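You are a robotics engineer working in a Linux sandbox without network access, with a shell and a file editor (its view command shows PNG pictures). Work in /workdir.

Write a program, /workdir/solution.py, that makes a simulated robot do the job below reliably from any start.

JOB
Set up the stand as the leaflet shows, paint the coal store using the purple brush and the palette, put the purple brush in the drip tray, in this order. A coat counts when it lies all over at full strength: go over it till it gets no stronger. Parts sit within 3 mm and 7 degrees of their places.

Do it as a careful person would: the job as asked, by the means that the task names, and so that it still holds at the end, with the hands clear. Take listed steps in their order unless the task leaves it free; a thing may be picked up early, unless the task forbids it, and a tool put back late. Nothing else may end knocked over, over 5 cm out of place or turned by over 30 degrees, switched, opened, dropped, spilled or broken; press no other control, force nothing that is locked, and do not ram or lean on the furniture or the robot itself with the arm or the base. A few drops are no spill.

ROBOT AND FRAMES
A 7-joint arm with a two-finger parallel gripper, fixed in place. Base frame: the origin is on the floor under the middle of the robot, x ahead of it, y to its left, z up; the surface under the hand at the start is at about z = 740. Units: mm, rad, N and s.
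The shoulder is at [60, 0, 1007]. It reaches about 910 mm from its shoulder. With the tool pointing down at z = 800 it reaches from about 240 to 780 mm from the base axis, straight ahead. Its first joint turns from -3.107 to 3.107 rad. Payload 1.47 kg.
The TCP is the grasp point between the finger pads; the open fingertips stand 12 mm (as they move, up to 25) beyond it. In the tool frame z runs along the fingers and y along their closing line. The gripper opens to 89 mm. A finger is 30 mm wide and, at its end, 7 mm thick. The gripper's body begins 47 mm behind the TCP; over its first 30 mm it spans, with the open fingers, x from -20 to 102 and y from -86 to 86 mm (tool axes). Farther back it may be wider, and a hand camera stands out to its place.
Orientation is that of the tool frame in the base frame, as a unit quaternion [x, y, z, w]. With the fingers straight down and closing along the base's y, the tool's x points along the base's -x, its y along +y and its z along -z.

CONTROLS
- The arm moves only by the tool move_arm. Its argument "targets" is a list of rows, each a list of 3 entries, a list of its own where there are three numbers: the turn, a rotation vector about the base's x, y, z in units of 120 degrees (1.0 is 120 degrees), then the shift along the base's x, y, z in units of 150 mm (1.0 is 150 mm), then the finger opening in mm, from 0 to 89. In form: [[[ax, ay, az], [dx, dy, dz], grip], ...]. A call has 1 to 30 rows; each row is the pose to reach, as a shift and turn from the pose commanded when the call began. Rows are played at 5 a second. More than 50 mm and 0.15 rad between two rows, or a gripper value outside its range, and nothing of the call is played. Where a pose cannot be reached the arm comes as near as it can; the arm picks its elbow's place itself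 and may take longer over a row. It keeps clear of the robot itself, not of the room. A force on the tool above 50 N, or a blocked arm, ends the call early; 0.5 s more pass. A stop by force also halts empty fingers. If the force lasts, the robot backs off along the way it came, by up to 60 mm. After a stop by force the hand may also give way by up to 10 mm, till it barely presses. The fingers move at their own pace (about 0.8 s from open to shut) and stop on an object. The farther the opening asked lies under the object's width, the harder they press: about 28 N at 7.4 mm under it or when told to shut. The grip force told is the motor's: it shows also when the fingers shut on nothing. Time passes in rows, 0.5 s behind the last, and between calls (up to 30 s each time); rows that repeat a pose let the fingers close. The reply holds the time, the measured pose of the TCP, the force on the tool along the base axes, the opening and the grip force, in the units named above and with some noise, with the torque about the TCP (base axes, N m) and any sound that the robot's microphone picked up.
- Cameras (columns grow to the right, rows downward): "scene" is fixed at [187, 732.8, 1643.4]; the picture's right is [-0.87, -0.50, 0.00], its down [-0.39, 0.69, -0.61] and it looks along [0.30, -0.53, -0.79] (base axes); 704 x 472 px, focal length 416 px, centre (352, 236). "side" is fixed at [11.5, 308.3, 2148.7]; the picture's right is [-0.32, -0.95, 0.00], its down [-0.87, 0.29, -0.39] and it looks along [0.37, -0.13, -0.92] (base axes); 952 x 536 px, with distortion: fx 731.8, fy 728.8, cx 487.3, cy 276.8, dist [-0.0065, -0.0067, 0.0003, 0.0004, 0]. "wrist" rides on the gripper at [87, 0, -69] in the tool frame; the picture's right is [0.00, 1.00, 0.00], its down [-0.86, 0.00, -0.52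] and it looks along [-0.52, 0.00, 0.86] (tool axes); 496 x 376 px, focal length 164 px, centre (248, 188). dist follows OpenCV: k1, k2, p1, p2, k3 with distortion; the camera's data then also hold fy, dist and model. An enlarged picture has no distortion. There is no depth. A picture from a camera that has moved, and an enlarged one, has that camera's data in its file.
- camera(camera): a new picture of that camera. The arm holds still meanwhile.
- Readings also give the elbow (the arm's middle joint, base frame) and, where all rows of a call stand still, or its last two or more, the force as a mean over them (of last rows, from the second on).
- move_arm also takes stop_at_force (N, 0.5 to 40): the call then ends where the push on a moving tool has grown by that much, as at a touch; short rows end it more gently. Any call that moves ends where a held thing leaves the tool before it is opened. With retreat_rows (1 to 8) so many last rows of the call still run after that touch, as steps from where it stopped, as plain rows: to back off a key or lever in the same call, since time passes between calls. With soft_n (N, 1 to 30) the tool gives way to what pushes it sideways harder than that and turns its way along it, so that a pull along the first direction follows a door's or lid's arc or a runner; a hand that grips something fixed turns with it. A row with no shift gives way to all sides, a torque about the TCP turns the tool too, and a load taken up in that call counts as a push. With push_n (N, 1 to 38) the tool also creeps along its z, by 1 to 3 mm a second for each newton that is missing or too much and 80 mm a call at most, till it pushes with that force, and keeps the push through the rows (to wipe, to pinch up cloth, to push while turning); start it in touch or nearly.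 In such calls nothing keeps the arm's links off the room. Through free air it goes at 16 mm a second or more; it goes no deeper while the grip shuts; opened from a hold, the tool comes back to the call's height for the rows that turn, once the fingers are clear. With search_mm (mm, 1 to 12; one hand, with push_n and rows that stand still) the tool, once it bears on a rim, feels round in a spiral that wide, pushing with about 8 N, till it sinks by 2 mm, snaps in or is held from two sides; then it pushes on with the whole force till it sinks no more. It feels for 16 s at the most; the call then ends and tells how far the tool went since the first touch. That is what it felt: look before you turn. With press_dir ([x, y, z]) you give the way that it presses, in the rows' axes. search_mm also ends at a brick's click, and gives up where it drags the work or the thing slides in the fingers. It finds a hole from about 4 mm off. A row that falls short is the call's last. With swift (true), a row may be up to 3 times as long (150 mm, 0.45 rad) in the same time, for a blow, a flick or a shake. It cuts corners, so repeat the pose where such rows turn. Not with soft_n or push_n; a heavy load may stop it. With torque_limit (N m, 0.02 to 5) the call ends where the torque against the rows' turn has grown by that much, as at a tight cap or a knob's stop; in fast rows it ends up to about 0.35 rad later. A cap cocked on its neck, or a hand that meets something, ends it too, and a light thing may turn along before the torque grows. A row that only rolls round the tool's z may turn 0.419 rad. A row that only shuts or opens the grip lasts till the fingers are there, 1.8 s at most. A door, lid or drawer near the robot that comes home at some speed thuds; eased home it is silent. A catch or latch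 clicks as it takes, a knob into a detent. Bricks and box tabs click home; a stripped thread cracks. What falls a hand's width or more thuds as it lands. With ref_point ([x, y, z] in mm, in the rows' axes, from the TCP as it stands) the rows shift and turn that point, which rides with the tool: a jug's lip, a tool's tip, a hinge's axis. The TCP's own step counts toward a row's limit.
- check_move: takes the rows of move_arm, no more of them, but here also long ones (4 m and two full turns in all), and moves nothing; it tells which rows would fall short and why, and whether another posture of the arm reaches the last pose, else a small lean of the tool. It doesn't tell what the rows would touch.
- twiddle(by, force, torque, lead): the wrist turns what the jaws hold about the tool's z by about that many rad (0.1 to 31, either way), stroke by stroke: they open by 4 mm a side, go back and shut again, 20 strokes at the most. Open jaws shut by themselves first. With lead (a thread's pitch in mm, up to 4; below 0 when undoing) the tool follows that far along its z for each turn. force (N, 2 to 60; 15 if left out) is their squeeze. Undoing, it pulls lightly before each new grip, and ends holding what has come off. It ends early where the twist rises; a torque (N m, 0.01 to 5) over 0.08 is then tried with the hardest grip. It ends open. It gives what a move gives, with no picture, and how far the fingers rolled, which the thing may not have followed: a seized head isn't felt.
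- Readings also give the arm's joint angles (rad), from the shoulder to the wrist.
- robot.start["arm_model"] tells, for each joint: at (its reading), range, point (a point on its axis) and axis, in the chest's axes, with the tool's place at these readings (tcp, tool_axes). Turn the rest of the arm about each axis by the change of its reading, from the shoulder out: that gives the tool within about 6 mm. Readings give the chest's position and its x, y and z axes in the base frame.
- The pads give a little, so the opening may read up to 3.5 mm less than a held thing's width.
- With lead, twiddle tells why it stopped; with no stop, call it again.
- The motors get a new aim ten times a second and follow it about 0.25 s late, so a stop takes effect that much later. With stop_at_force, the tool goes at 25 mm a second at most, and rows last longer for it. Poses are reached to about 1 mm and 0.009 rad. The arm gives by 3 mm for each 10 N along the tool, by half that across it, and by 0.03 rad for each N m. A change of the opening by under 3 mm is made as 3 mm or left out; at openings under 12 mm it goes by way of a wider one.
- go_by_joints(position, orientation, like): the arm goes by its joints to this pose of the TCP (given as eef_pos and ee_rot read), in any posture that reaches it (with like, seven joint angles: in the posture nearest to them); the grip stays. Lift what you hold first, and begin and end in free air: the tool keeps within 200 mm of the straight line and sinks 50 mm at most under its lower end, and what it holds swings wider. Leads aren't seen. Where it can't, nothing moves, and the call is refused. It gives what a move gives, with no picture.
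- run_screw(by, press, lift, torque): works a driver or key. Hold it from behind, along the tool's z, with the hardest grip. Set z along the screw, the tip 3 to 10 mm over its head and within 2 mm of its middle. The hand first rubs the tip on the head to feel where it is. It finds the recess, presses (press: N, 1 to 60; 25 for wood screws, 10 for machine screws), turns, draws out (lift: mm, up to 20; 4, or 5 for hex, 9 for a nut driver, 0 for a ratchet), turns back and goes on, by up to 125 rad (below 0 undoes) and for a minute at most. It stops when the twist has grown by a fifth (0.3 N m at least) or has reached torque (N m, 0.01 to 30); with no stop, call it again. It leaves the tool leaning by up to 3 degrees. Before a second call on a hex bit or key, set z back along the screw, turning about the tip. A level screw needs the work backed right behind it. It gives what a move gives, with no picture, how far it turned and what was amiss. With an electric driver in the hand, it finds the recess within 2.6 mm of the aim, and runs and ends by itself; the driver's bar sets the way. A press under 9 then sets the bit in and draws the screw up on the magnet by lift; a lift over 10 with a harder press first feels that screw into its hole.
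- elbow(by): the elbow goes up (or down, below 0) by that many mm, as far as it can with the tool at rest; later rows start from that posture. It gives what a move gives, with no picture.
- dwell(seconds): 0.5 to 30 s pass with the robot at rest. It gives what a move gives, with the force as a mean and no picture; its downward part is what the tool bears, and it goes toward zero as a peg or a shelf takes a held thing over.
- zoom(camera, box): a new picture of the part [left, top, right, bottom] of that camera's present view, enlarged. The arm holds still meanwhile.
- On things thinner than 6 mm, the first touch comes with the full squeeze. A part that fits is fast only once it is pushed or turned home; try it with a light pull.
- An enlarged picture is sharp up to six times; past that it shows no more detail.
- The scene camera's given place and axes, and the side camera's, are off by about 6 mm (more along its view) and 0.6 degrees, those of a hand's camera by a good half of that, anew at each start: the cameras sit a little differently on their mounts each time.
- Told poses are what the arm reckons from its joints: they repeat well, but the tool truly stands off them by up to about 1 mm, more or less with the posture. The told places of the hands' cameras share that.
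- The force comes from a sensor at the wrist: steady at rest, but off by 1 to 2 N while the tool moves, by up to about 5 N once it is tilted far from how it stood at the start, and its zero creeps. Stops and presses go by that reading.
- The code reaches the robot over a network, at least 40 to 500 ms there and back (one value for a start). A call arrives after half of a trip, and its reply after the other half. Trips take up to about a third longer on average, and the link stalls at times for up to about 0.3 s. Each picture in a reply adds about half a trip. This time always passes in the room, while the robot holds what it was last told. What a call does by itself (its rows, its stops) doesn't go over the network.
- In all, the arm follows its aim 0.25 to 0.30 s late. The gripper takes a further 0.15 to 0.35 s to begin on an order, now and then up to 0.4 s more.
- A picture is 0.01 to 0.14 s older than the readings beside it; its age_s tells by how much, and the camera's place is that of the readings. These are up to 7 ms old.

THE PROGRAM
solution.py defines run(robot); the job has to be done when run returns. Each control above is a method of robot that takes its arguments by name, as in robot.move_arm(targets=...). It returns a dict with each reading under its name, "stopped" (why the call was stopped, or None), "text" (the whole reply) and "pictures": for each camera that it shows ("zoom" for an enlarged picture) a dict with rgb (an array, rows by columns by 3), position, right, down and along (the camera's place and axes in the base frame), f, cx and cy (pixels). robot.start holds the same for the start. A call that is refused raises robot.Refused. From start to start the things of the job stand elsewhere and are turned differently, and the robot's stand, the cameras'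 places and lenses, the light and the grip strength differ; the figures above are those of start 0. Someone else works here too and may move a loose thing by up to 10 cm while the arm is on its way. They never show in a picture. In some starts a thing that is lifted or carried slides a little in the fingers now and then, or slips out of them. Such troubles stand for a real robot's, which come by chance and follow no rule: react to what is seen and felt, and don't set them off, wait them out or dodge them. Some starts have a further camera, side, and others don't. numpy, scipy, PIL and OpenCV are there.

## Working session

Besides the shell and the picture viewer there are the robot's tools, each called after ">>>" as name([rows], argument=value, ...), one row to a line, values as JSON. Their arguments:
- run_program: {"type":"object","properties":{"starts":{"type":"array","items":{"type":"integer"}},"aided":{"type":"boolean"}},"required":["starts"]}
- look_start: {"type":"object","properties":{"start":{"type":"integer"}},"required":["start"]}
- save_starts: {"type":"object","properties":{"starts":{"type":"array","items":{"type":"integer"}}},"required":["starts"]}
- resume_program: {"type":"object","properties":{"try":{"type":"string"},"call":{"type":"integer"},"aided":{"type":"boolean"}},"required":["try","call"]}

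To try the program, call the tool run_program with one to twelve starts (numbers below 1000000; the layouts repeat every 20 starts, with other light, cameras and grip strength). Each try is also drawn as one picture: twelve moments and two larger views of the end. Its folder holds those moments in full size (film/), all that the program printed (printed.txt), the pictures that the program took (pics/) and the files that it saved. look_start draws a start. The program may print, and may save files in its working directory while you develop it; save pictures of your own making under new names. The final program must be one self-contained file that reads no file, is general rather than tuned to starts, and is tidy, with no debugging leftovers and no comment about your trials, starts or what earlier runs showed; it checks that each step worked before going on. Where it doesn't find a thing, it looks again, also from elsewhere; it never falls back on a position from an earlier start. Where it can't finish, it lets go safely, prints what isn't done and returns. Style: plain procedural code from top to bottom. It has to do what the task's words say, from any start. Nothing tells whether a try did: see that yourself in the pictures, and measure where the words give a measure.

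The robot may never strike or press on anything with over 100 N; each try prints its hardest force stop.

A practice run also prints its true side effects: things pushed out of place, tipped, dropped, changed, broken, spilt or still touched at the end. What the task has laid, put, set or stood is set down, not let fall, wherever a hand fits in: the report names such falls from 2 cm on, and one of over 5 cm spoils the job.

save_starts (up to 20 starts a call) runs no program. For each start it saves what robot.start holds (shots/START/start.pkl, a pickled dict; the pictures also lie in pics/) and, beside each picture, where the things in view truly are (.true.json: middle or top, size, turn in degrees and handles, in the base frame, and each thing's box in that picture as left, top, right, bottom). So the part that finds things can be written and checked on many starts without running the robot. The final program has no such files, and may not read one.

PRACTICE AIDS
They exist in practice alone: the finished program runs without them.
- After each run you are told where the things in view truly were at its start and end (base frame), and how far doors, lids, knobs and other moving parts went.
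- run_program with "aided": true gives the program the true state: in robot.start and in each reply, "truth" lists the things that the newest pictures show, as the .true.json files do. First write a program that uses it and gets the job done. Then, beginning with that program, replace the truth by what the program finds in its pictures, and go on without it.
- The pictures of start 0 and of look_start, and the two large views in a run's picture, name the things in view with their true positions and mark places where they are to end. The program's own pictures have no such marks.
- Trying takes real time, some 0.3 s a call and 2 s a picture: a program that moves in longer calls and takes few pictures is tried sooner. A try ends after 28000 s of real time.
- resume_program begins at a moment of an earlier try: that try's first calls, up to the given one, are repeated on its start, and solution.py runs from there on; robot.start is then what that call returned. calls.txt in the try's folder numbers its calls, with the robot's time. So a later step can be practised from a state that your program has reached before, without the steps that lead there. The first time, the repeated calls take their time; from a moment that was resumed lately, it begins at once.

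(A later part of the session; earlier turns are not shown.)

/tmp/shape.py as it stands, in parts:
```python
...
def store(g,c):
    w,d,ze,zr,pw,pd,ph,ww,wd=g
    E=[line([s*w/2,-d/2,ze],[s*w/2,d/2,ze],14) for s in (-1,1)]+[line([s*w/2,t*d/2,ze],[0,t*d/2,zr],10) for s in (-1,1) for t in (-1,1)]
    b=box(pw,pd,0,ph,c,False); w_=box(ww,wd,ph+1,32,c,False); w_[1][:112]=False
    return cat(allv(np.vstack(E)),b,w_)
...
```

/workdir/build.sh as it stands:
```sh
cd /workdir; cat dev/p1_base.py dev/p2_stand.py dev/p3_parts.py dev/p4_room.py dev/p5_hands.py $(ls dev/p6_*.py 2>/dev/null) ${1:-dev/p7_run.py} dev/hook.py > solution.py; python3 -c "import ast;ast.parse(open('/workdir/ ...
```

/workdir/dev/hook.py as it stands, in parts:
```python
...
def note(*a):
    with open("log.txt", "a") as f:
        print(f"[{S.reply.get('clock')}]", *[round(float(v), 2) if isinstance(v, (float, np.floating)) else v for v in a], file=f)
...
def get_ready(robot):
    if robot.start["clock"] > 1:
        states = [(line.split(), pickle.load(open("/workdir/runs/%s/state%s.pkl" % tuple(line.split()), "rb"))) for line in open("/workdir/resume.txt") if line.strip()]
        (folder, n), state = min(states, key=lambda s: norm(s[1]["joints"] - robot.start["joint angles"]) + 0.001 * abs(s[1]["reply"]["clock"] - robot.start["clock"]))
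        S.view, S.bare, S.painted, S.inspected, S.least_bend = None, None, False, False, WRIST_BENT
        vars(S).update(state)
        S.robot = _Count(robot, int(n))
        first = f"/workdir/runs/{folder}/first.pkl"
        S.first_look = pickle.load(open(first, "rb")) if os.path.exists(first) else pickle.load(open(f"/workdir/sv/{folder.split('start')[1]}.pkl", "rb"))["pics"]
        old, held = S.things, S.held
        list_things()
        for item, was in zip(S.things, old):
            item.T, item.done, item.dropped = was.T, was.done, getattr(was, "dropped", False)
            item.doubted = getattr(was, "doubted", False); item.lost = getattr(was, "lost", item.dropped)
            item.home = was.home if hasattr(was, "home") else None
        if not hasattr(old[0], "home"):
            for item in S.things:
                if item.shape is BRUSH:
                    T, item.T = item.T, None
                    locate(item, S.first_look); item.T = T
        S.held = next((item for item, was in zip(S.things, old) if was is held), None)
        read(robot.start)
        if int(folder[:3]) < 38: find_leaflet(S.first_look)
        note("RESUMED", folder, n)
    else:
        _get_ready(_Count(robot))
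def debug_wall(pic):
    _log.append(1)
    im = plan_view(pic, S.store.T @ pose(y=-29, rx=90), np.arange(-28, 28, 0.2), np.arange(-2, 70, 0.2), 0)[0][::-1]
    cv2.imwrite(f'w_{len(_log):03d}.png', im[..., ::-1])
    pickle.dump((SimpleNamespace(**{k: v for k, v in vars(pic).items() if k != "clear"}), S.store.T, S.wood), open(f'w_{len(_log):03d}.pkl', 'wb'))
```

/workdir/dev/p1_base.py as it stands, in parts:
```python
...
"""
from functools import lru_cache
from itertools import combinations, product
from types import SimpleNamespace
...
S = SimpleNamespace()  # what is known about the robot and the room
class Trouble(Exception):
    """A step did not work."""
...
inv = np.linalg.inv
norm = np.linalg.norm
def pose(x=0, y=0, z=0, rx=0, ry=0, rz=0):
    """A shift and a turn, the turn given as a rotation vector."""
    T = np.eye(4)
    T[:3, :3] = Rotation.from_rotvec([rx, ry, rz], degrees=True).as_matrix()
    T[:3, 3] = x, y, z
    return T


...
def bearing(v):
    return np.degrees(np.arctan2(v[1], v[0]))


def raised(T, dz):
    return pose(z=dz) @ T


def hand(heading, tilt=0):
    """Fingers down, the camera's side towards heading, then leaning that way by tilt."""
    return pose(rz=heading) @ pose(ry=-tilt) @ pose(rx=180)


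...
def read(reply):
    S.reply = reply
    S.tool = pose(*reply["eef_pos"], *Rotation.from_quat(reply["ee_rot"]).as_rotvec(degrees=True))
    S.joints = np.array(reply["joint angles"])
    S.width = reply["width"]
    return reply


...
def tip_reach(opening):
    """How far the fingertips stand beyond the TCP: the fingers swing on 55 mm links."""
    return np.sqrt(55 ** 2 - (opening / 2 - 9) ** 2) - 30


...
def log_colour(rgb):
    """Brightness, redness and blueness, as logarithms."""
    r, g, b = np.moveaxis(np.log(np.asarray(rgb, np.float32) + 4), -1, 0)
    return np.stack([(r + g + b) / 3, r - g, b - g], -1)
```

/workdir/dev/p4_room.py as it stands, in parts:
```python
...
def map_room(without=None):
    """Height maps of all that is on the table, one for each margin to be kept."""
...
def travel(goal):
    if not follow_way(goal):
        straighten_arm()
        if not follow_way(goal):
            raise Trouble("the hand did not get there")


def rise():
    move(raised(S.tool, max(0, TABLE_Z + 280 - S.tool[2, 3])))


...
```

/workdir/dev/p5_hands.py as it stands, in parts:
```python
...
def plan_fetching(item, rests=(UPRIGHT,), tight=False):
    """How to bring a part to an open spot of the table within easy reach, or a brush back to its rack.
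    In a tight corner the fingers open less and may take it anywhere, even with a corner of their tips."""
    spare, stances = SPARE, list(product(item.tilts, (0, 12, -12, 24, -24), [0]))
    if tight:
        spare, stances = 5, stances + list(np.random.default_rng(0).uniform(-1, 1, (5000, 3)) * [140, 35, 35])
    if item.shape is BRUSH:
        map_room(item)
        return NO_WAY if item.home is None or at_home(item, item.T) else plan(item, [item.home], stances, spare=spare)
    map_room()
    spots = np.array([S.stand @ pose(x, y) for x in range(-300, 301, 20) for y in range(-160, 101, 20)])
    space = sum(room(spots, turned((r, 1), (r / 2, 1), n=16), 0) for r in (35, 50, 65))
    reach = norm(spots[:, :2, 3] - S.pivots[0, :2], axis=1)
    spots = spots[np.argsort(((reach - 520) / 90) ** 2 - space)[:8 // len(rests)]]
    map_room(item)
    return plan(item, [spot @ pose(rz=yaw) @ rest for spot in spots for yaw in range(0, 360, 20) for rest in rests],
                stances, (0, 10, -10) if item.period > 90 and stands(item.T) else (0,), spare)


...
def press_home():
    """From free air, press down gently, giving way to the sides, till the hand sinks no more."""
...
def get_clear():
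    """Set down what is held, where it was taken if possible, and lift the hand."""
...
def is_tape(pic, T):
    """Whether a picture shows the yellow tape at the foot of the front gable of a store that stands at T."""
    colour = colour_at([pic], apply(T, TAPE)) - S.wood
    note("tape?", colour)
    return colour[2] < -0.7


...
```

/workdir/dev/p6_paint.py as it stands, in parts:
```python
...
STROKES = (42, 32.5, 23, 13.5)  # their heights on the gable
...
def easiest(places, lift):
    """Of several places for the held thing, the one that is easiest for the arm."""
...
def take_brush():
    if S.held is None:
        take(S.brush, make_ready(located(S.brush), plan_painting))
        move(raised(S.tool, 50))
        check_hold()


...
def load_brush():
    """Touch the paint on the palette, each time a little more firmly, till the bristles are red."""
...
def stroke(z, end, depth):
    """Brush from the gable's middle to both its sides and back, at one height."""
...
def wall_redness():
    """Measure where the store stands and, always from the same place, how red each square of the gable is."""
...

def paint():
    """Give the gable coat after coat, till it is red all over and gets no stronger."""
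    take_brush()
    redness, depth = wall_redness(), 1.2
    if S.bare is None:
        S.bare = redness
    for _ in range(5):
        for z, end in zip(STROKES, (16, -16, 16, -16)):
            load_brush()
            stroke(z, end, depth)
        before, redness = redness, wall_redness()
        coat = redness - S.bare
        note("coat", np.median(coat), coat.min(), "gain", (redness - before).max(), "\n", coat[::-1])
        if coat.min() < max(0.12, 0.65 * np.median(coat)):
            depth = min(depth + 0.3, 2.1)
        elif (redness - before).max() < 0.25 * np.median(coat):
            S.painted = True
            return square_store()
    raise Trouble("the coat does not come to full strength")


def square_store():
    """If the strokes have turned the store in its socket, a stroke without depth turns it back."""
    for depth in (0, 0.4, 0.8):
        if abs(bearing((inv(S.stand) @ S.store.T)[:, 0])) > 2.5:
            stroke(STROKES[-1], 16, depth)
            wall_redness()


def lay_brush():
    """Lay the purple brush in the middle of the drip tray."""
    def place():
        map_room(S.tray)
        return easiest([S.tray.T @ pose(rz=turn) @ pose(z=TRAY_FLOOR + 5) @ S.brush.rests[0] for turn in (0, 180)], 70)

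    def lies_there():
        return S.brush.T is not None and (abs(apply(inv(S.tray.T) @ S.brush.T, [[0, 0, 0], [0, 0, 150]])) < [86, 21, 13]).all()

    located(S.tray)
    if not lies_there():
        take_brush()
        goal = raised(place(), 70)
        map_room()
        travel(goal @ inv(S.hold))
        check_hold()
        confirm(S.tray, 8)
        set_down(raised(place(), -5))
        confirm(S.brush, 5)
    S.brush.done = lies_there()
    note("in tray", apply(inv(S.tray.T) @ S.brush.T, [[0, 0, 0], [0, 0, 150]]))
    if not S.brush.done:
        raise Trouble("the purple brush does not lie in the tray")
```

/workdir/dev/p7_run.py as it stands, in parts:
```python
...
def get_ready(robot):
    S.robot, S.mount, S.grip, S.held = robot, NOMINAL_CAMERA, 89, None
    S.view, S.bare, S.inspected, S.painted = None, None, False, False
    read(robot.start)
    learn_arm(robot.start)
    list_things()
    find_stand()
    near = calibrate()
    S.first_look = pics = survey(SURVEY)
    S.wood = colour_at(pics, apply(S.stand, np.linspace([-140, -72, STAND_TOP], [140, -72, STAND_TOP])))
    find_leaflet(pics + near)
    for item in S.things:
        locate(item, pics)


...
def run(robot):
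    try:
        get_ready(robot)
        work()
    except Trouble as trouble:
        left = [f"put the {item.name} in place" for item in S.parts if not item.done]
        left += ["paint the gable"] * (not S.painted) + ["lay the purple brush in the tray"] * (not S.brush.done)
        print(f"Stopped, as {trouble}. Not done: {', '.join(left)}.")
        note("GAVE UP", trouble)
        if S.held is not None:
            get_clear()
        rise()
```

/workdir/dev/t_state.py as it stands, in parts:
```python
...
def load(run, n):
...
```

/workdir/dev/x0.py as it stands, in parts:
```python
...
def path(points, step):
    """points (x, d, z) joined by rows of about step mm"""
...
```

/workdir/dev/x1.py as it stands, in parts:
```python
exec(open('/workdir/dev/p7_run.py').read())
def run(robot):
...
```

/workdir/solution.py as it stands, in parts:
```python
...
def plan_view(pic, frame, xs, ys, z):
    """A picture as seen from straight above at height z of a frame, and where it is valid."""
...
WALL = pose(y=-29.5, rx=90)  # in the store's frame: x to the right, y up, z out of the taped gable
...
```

```bash
cd /workdir && cat dev/edit.py && cat > /tmp/e1.py <<'EOF'
import sys
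sys.path.insert(0, '/workdir/dev')
def sub(f, a, b):
    p = '/workdir/dev/' + f
    s = open(p).read()
    assert s.count(a) == 1, (f, a, s.count(a))
    open(p, 'w').write(s.replace(a, b))
sub('p5_hands.py', 'return colour[2] < -0.7', 'return colour[2] < -0.4')
sub('p6_paint.py', '''    debug_wall(pic)
    return log_colour(cv2.resize(image, (4, 4), interpolation=cv2.INTER_AREA))[..., 1]
''', '''    debug_wall(pic)
    bricks = cv2.morphologyEx(image, cv2.MORPH_OPEN, np.ones((5, 1)))  # without the pale joints
    return log_colour(cv2.resize(bricks, (4, 4), interpolation=cv2.INTER_AREA))[..., 1]


def store_shift():
    """How far the strokes have moved the store, to the right and to the back."""
    return (inv(S.stand) @ (S.store.T - S.unpushed))[:2, 3]
''')
s = open('/workdir/dev/p6_paint.py').read()
a, b = s.index('def paint():'), s.index('def lay_brush():')
s = s[:a] + '''def paint():
    """Give the gable coat after coat, till it is red all over and gets no stronger."""
    take_brush()
    redness, deeper = wall_redness(), 0
    if S.bare is None:
        S.bare, S.unpushed = redness, S.store.T
    for evenness in (0.65, 0.65, 0.65, 0.5, 0.5):
        depth = np.clip(1.7 - store_shift()[1], 0.5, 1.2) + deeper  # a store that gives way is not chased
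        for z, end in zip(STROKES, (16, -16, 16, -16)):
            load_brush()
            stroke(z, end, depth)
        before, redness = redness, wall_redness()
        coat = redness - S.bare
        note("coat", np.median(coat), coat.min(), "gain", (redness - before).max(), "depth", depth, "shift", store_shift(), "\\n", coat[::-1])
        if coat.min() < max(0.12, evenness * np.median(coat)):
            deeper = min(deeper + 0.3, 0.9)
        elif (redness - before).max() < 0.25 * np.median(coat):
            S.painted = True
            return right_store()
    raise Trouble("the coat does not come to full strength")


def right_store():
    """If the strokes have turned the store in its socket, a stroke without depth turns it back.
    If they have left it leaning, a light press of the fingertips on its ridge levels it."""
    for depth in (0, 0.4, 0.8):
        if abs(bearing((inv(S.stand) @ S.store.T)[:, 0])) > 2.5:
            stroke(STROKES[-1], 16, depth)
            wall_redness()
    if norm(store_shift()) > 2:
        map_room()
        over_ridge = S.store.T @ pose(y=-5, z=S.store.height + tip_reach(S.width) + 10)
        travel(easiest([over_ridge @ hand(heading) @ S.hold for heading in (0, 180)], 30) @ inv(S.hold))
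        press_home()
        wall_redness()
        note("righted", store_shift())


''' + s[b:]
open('/workdir/dev/p6_paint.py', 'w').write(s)
sub('p7_run.py', '''        if S.held is not None:
            get_clear()
        rise()
''', '''        for step in [get_clear] * (S.held is not None) + [rise]:
            with suppress(Trouble):
                step()
''')
sub('p1_base.py', 'from functools import lru_cache\n', 'from contextlib import suppress\nfrom functools import lru_cache\n')
sub('p5_hands.py', '''        try:
            map_room()
            travel(raised(S.taken_from, 35) @ inv(S.hold))
        except Trouble:
            pass
''', '''        map_room()
        with suppress(Trouble):
            travel(raised(S.taken_from, 35) @ inv(S.hold))
''')
sub('p7_run.py', 'S.view, S.bare, S.inspected, S.painted = None, None, False, False', 'S.view, S.bare, S.unpushed, S.inspected, S.painted = None, None, None, False, False')
sub('hook.py', '''        note("RESUMED", folder, n)
''', '''        note("RESUMED", folder, n)
        if S.bare is not None and getattr(S, "unpushed", None) is None: S.unpushed = S.stand @ pose(*S.store.place)
        if S.painted and S.held is S.brush:
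            note("shift", store_shift()); right_store()
''')
EOF
python3 /tmp/e1.py && sh build.sh && grep CHECKPOINT runs/041_start22/log.txt | tail -3; cat resume.txt
```

```text
def sub(path, old, new, count=1):
    s=open(path).read()
    assert old in s, (path, old[:60])
    open(path,'w').write(s.replace(old,new) if count==0 else s.replace(old,new,count))
def between(path, a, b, new):
    s=open(path).read()
    i=s.index(a); j=s.index(b,i) if b else len(s)
    open(path,'w').write(s[:i]+new+s[j:])
[628.0] CHECKPOINT 355 0
[652.8] CHECKPOINT 374 0
[914.7] CHECKPOINT 503 0
045_start30 215
045_start31 345
```

```bash
cd /workdir && printf "041_start22 503\n" > resume.txt && cat resume.txt
```

```text
041_start22 503
```

>>> resume_program(try="041_start22", call=503, aided=true)

```text
start 22: the program ran to its end; ended at 958 s after 22 calls; force stops 0; side effects: none; picture: runs/050_start22/film.png
truly, at the start (base frame, mm): stubby brown paint pot middle [81.0, 481.0, 775.0], turned 65.0 degrees; stubby red paint pot middle [46.0, 420.0, 775.0], turned -116.0 degrees; stubby cream paint pot middle [207.0, 517.0, 775.0], turned 138.0 degrees; stubby grey paint pot middle [356.0, 568.0, 775.0], turned 35.0 degrees; thimble cup middle [463.0, 82.0, 753.0], turned -43.0 degrees; thimble cup middle [488.0, -12.0, 753.0], turned -146.0 degrees; brush washing beaker middle [159.0, 442.0, 764.0], turned 148.0 degrees; dabbing sponge middle [306.0, 647.0, 755.0], turned 4.0 degrees; wooden painting handle middle [507.0, 162.0, 768.0], turned -33.0 degrees; model cradle middle [630.0, 193.0, 747.0], turned 38.0 degrees; coal store middle [752.0, 287.0, 774.0], turned -127.0 degrees; palette middle [539.0, 93.0, 749.0], turned -63.0 degrees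; red round brush middle [219.0, 321.0, 756.0], turned 46.0 degrees; red round brush middle [249.0, 351.0, 756.0], turned 46.0 degrees; purple brush middle [395.0, 205.0, 756.0], turned 46.0 degrees; drip tray top [340.0, 173.0, 744.0], turned -40.0 degrees
truly, at the end (base frame, mm): stubby brown paint pot middle [380.0, 457.0, 783.0], turned 49.0 degrees; stubby red paint pot middle [422.0, 416.0, 783.0], turned -101.0 degrees; stubby cream paint pot middle [464.0, 373.0, 783.0], turned 169.0 degrees; stubby grey paint pot middle [507.0, 330.0, 783.0], turned 65.0 degrees; thimble cup middle [312.0, 441.0, 767.0], turned -13.0 degrees; thimble cup middle [279.0, 408.0, 767.0], turned -116.0 degrees; brush washing beaker middle [341.0, 380.0, 776.0], turned 118.0 degrees; dabbing sponge middle [349.0, 488.0, 769.0], turned -45.0 degrees; wooden painting handle middle [377.0, 327.0, 773.0], turned -46.0 degrees; model cradle middle [377.0, 327.0, 800.0], turned -46.0 degrees; coal store middle [377.0, 328.0, 837.0], turned -46.0 degrees; palette middle [429.0, 293.0, 765.0], turned -45.0 degrees; red round brush middle [506.0, 272.0, 819.0], turned 176.0 degrees; red round brush middle [466.0, 233.0, 819.0], turned 117.0 degrees; purple brush middle [338.0, 169.0, 749.0], turned 52.0 degrees; drip tray top [342.0, 175.0, 744.0], turned -39.0 degrees
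```

```bash
cd /workdir && grep -v lag runs/050_start22/log.txt | cut -c1-170
```

```text
[914.9] RESUMED 041_start22 503
[914.9] shift [-0.95  3.77]
[914.9] easiest [0.27 0.34]
[920.2] travel 15 rows, height 196.1 joints [-0.04  0.02  0.83  2.21  0.01  0.91  1.57] planned [0.79 0.02 0.   2.21 0.03 0.91 1.56]
[922.8]   pressed 6.8 [-0.3, 0.0, 4.2] [-0.13, 0.47, 2.17] None
[925.5]   pressed 0.1 [0.1, 0.1, 3.3] [-0.09, 0.07, 3.49] None
[930.2] travel 13 rows, height 210.8 joints [ 0.09 -0.41  0.67  2.68  0.84  0.81  1.44] planned [ 0.79 -0.34 -0.02  2.72  0.51  0.65  1.68]
[930.2] store 0.61 [ 0.14 -2.33 -0.51] [ 0.16 -0.06  0.18]
[931.8]       TRUTH coal store [ -0.09 -42.64  97.69] yaw -0.83 tilt 0 foot [803.0, 871.0]
[931.8] righted [-0.81  1.44]
[931.8] CHECKPOINT 512 0
[931.8] easiest [3.26 0.86]
[944.1] travel 39 rows, height 208.41 joints [ 0.47  0.04 -0.11  2.37  0.27  1.12 -2.2 ] planned [ 0.36  0.03  0.    2.37  0.27  1.12 -2.2 ]
[944.1] hold [0.87 0.76 0.78 0.78 0.51 0.21 0.29 0.25 0.77 0.6 ] 0
[944.1]    moved [-0.02  0.16  0.33] [ 0.04  0.12 -0.09] 10.0
[944.1]    fit picture 2
[944.1]    fit picture 3
[944.1] confirm drip tray 0.88 [ 0.82  0.32 -0.1 ] [ 0.   0.  -0.1]
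[944.1] easiest [3.27 0.85]
[947.4] travel 3 rows, height 103.1 joints [ 0.47  0.11 -0.1   2.4   0.3   1.02 -2.23] planned [ 0.37  0.11  0.    2.4   0.29  1.02 -2.22]
[947.4] hold [0.92 0.81 0.81 0.76 0.54 0.37 0.31 0.34 0.81 0.81] 0
[947.4]    moved [-0.09  0.09  0.03] [ 0.03  0.08 -0.07] 10.0
[947.4]    fit picture 4
[955.3]    fit picture 5
[955.3] confirm purple brush 0.86 [ 0.07  1.21 -1.02] [-1.97 -0.16  0.  ]
[955.3] in tray [[ 76.02  -1.21   8.83]
 [-73.89  -6.37   9.24]]
```

View /workdir/runs/050_start22/film.png

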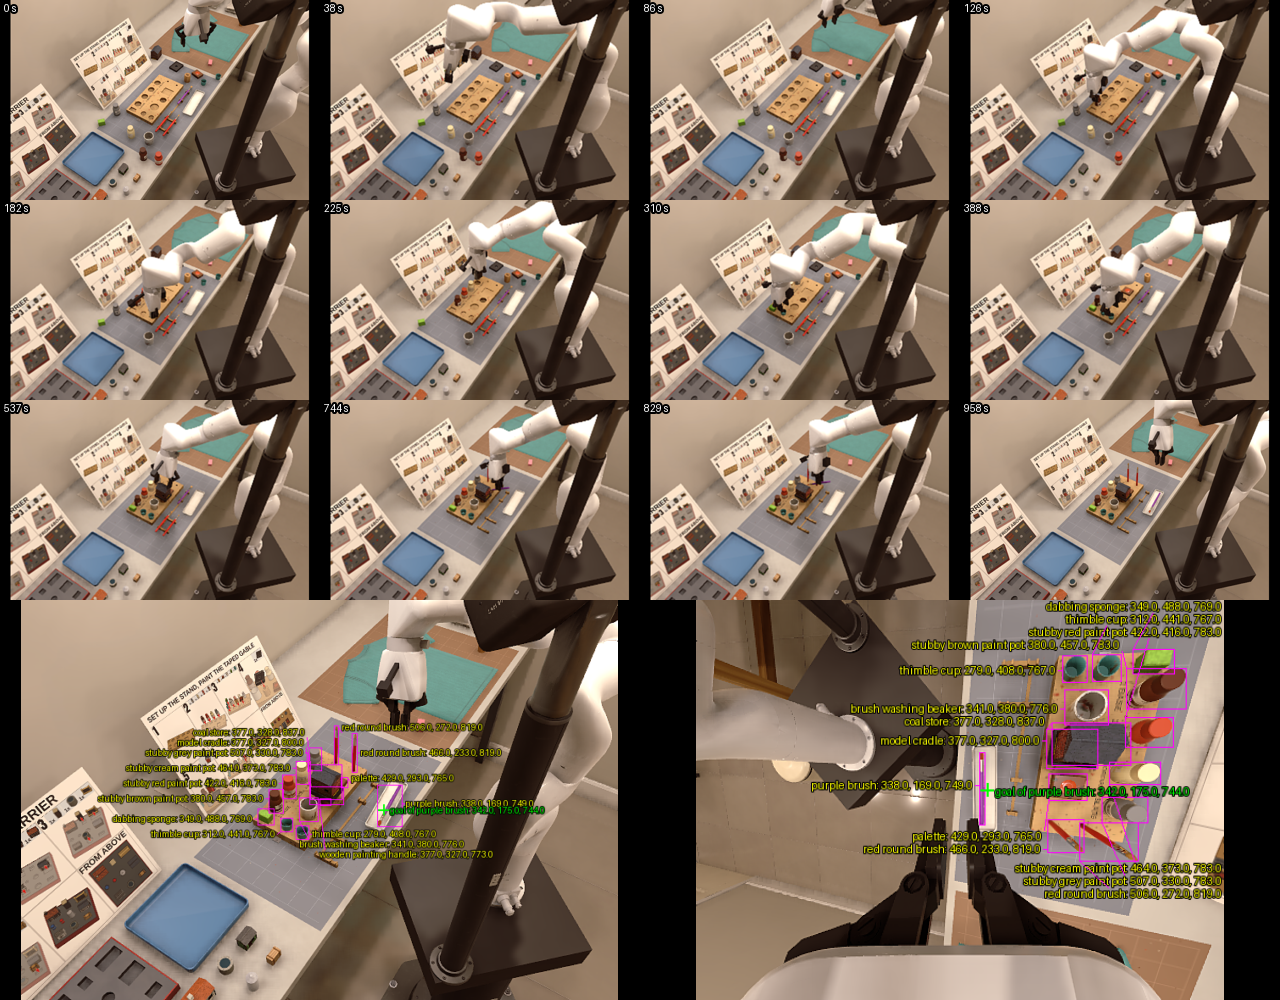

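```bash
cd /workdir && cat > dev/t_wall3.py <<'EOF'
import sys, glob, pickle
sys.path.insert(0, '/workdir')
from solution import *
tiles = []
def red(f):
    pic, T, wood = pickle.load(open(f, 'rb'))
    im = plan_view(pic, T @ WALL, np.arange(-25, 25, 0.2), np.arange(2, 54, 0.2), 0)[0].astype(np.float32)
    im = cv2.morphologyEx(im, cv2.MORPH_OPEN, np.ones((6, 1)))
    return log_colour(cv2.GaussianBlur(im, (0, 0), 2))[..., 1]
for d, ks in [('049_start44', (1, 2, -1))] + [(a, (-1,)) for a in sys.argv[1:]]:
    fs = sorted(glob.glob(f'/workdir/runs/{d}/w_*.pkl'))
    bare = red(fs[0])
    for k in ks:
        c = red(fs[k]) - bare
        im = cv2.applyColorMap(np.clip(c / 0.6 * 255, 0, 255).astype(np.uint8)[::-1], cv2.COLORMAP_TURBO)
        cv2.putText(im, f'{d[-7:]} {k}', (5, 15), 0, 0.5, (255, 255, 255))
        tiles.append(im)
while len(tiles) % 6: tiles.append(0 * tiles[0])
cv2.imwrite('/tmp/fine.png', np.vstack([np.hstack(tiles[i:i + 6]) for i in range(0, len(tiles), 6)]))
EOF
python3 dev/t_wall3.py 049_start40 049_start41 049_start42 049_start43 049_start45 049_start46 049_start47 049_start48 049_start49
```

```text
(no output)
```

View /tmp/fine.png

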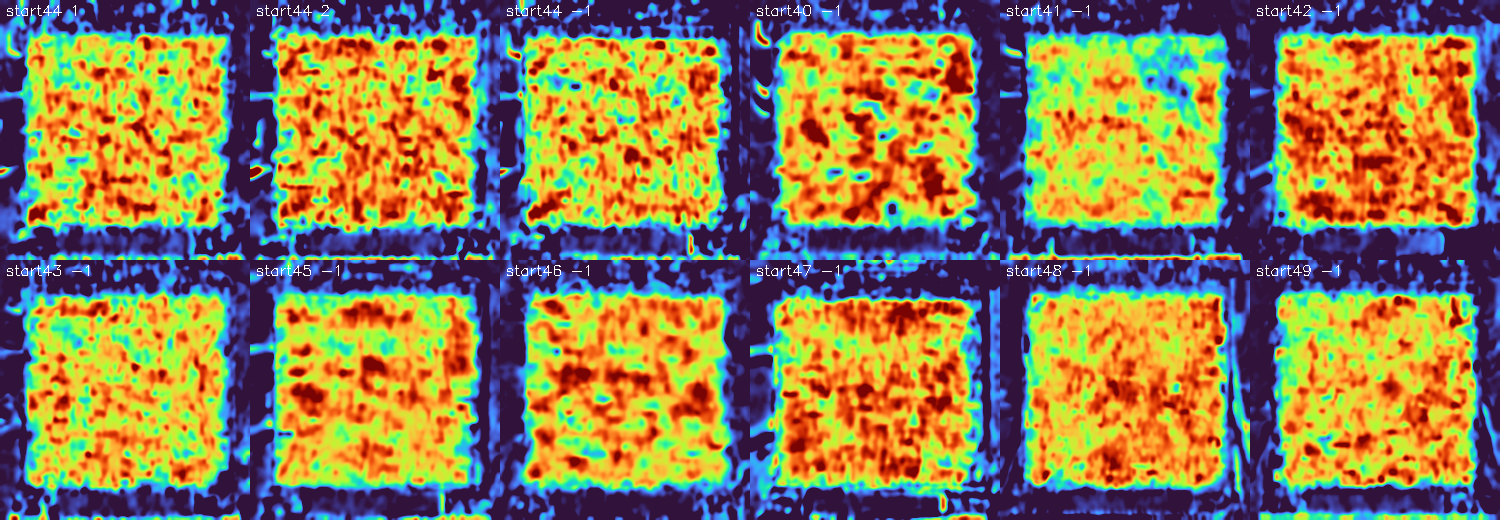

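```bash
cd /workdir && python3 - <<'EOF'
import glob, cv2, numpy as np
rows=[]
for d in ('049_start41','049_start43'):
    fs=sorted(glob.glob(f'/workdir/runs/{d}/w_*.png'))
    ims=[cv2.resize(np.clip(cv2.imread(f).astype(float)*1.7,0,255).astype(np.uint8)[100:],None,fx=1.1,fy=1.1) for f in fs]
    while len(ims)<5: ims.append(0*ims[0])
    rows.append(np.hstack(ims))
cv2.imwrite('/tmp/raw.png',np.vstack(rows))
EOF
```

```text
(no output)
```

View /tmp/raw.png

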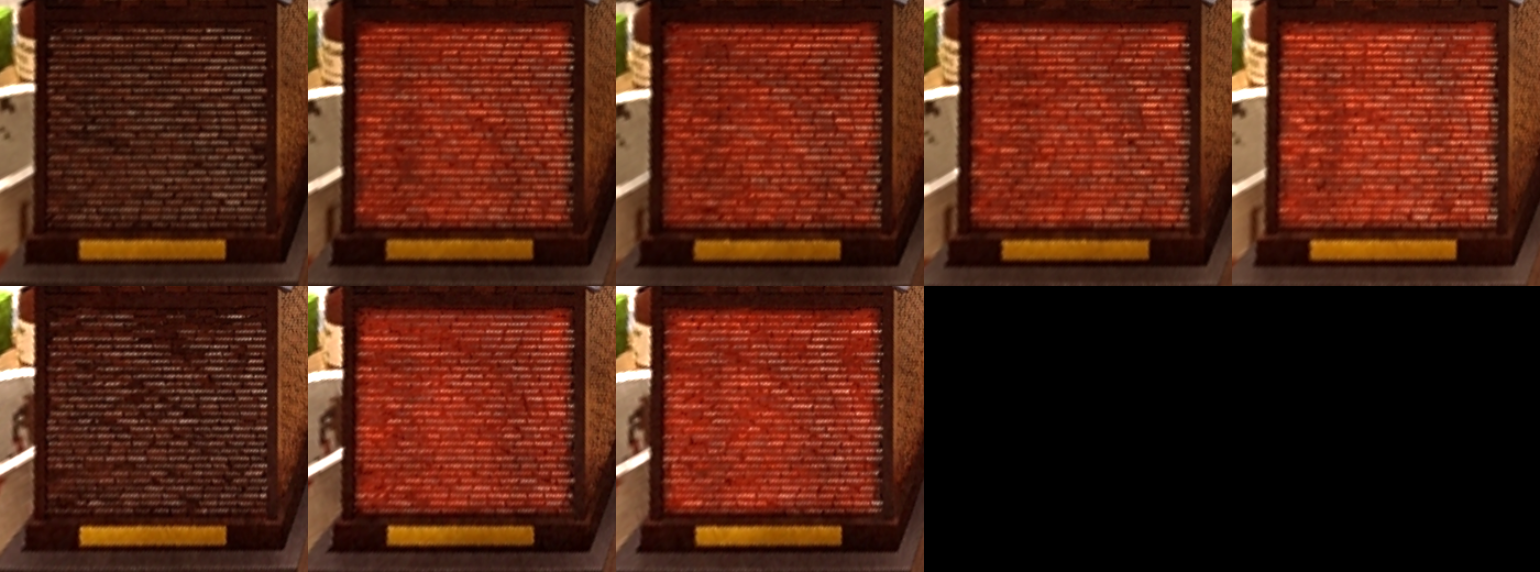

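```bash
cd /workdir && cat > dev/t_wall4.py <<'EOF'
import sys, glob, pickle
sys.path.insert(0, '/workdir')
from solution import *
xs, zs = np.arange(-25, 25, 0.2), np.arange(2, 54, 0.2)
def red(f):
    pic, T, wood = pickle.load(open(f, 'rb'))
    im = plan_view(pic, T @ WALL, xs, zs, 0)[0].astype(np.float32)
    im = cv2.morphologyEx(im, cv2.MORPH_OPEN, np.ones((6, 1)))
    return log_colour(cv2.GaussianBlur(im, (0, 0), 1))[..., 1]
first, last = [], []
for d in sorted(glob.glob('/workdir/runs/' + sys.argv[1] + '/')):
    fs = sorted(glob.glob(d + 'w_*.pkl'))
    if len(fs) < 3: continue
    bare = red(fs[0]); c1, c = red(fs[1]) - bare, red(fs[-1]) - bare
    m = np.median(c[60:200, 50:200])
    if m < 0.2: continue
    first.append(c1 / m); last.append(c / m)
    out = [np.mean(c[np.ix_((zs > z0) & (zs < z0 + 2), (xs > x0) & (xs < x0 + 2))]) / m for z0 in (44.3, 9.7) for x0 in (-19, 17)]
    if min(out) < 0.62: print(d.split('/')[-2], np.round(out, 2))
print(len(last))
ims = [np.mean(first, 0), np.mean(last, 0), np.quantile([cv2.GaussianBlur(a, (0, 0), 3) for a in last], 0.1, axis=0)]
cv2.imwrite('/tmp/fine.png', cv2.resize(np.hstack([cv2.applyColorMap(np.clip(c / 1.3 * 255, 0, 255).astype(np.uint8)[::-1], cv2.COLORMAP_TURBO) for c in ims]), None, fx=1.7, fy=1.7))
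EOF
python3 dev/t_wall4.py "0[34]*"
```

```text
036_start6 [0.69 0.93 0.61 0.95]
037_start10 [0.87 0.79 0.82 0.61]
037_start2 [0.82 1.07 0.56 0.64]
037_start8 [1.08 0.71 0.54 1.22]
039_start13 [0.93 0.93 0.76 0.61]
039_start14 [0.79 0.93 0.68 0.49]
039_start15 [0.54 1.13 0.69 0.9 ]
039_start18 [0.6  0.71 0.92 0.75]
039_start19 [0.6  0.98 1.11 0.68]
040_start18 [0.51 0.83 1.13 0.95]
041_start21 [0.85 0.87 0.78 0.61]
041_start22 [0.89 0.65 0.51 0.53]
041_start24 [0.9  0.77 0.6  0.68]
045_start33 [0.45 0.85 0.64 0.72]
045_start34 [0.79 1.12 0.93 0.47]
045_start36 [0.72 0.83 0.73 0.44]
047_start27 [0.64 0.61 0.92 0.48]
048_start31 [0.77 1.06 1.36 0.53]
049_start40 [0.52 0.95 0.36 0.48]
049_start41 [0.74 0.74 0.67 0.61]
049_start42 [0.71 1.1  0.3  0.92]
049_start43 [0.51 1.05 1.12 0.41]
049_start44 [0.93 0.52 1.61 0.28]
049_start47 [0.8  0.46 0.68 0.62]
049_start49 [0.92 0.55 0.86 0.98]
50
```

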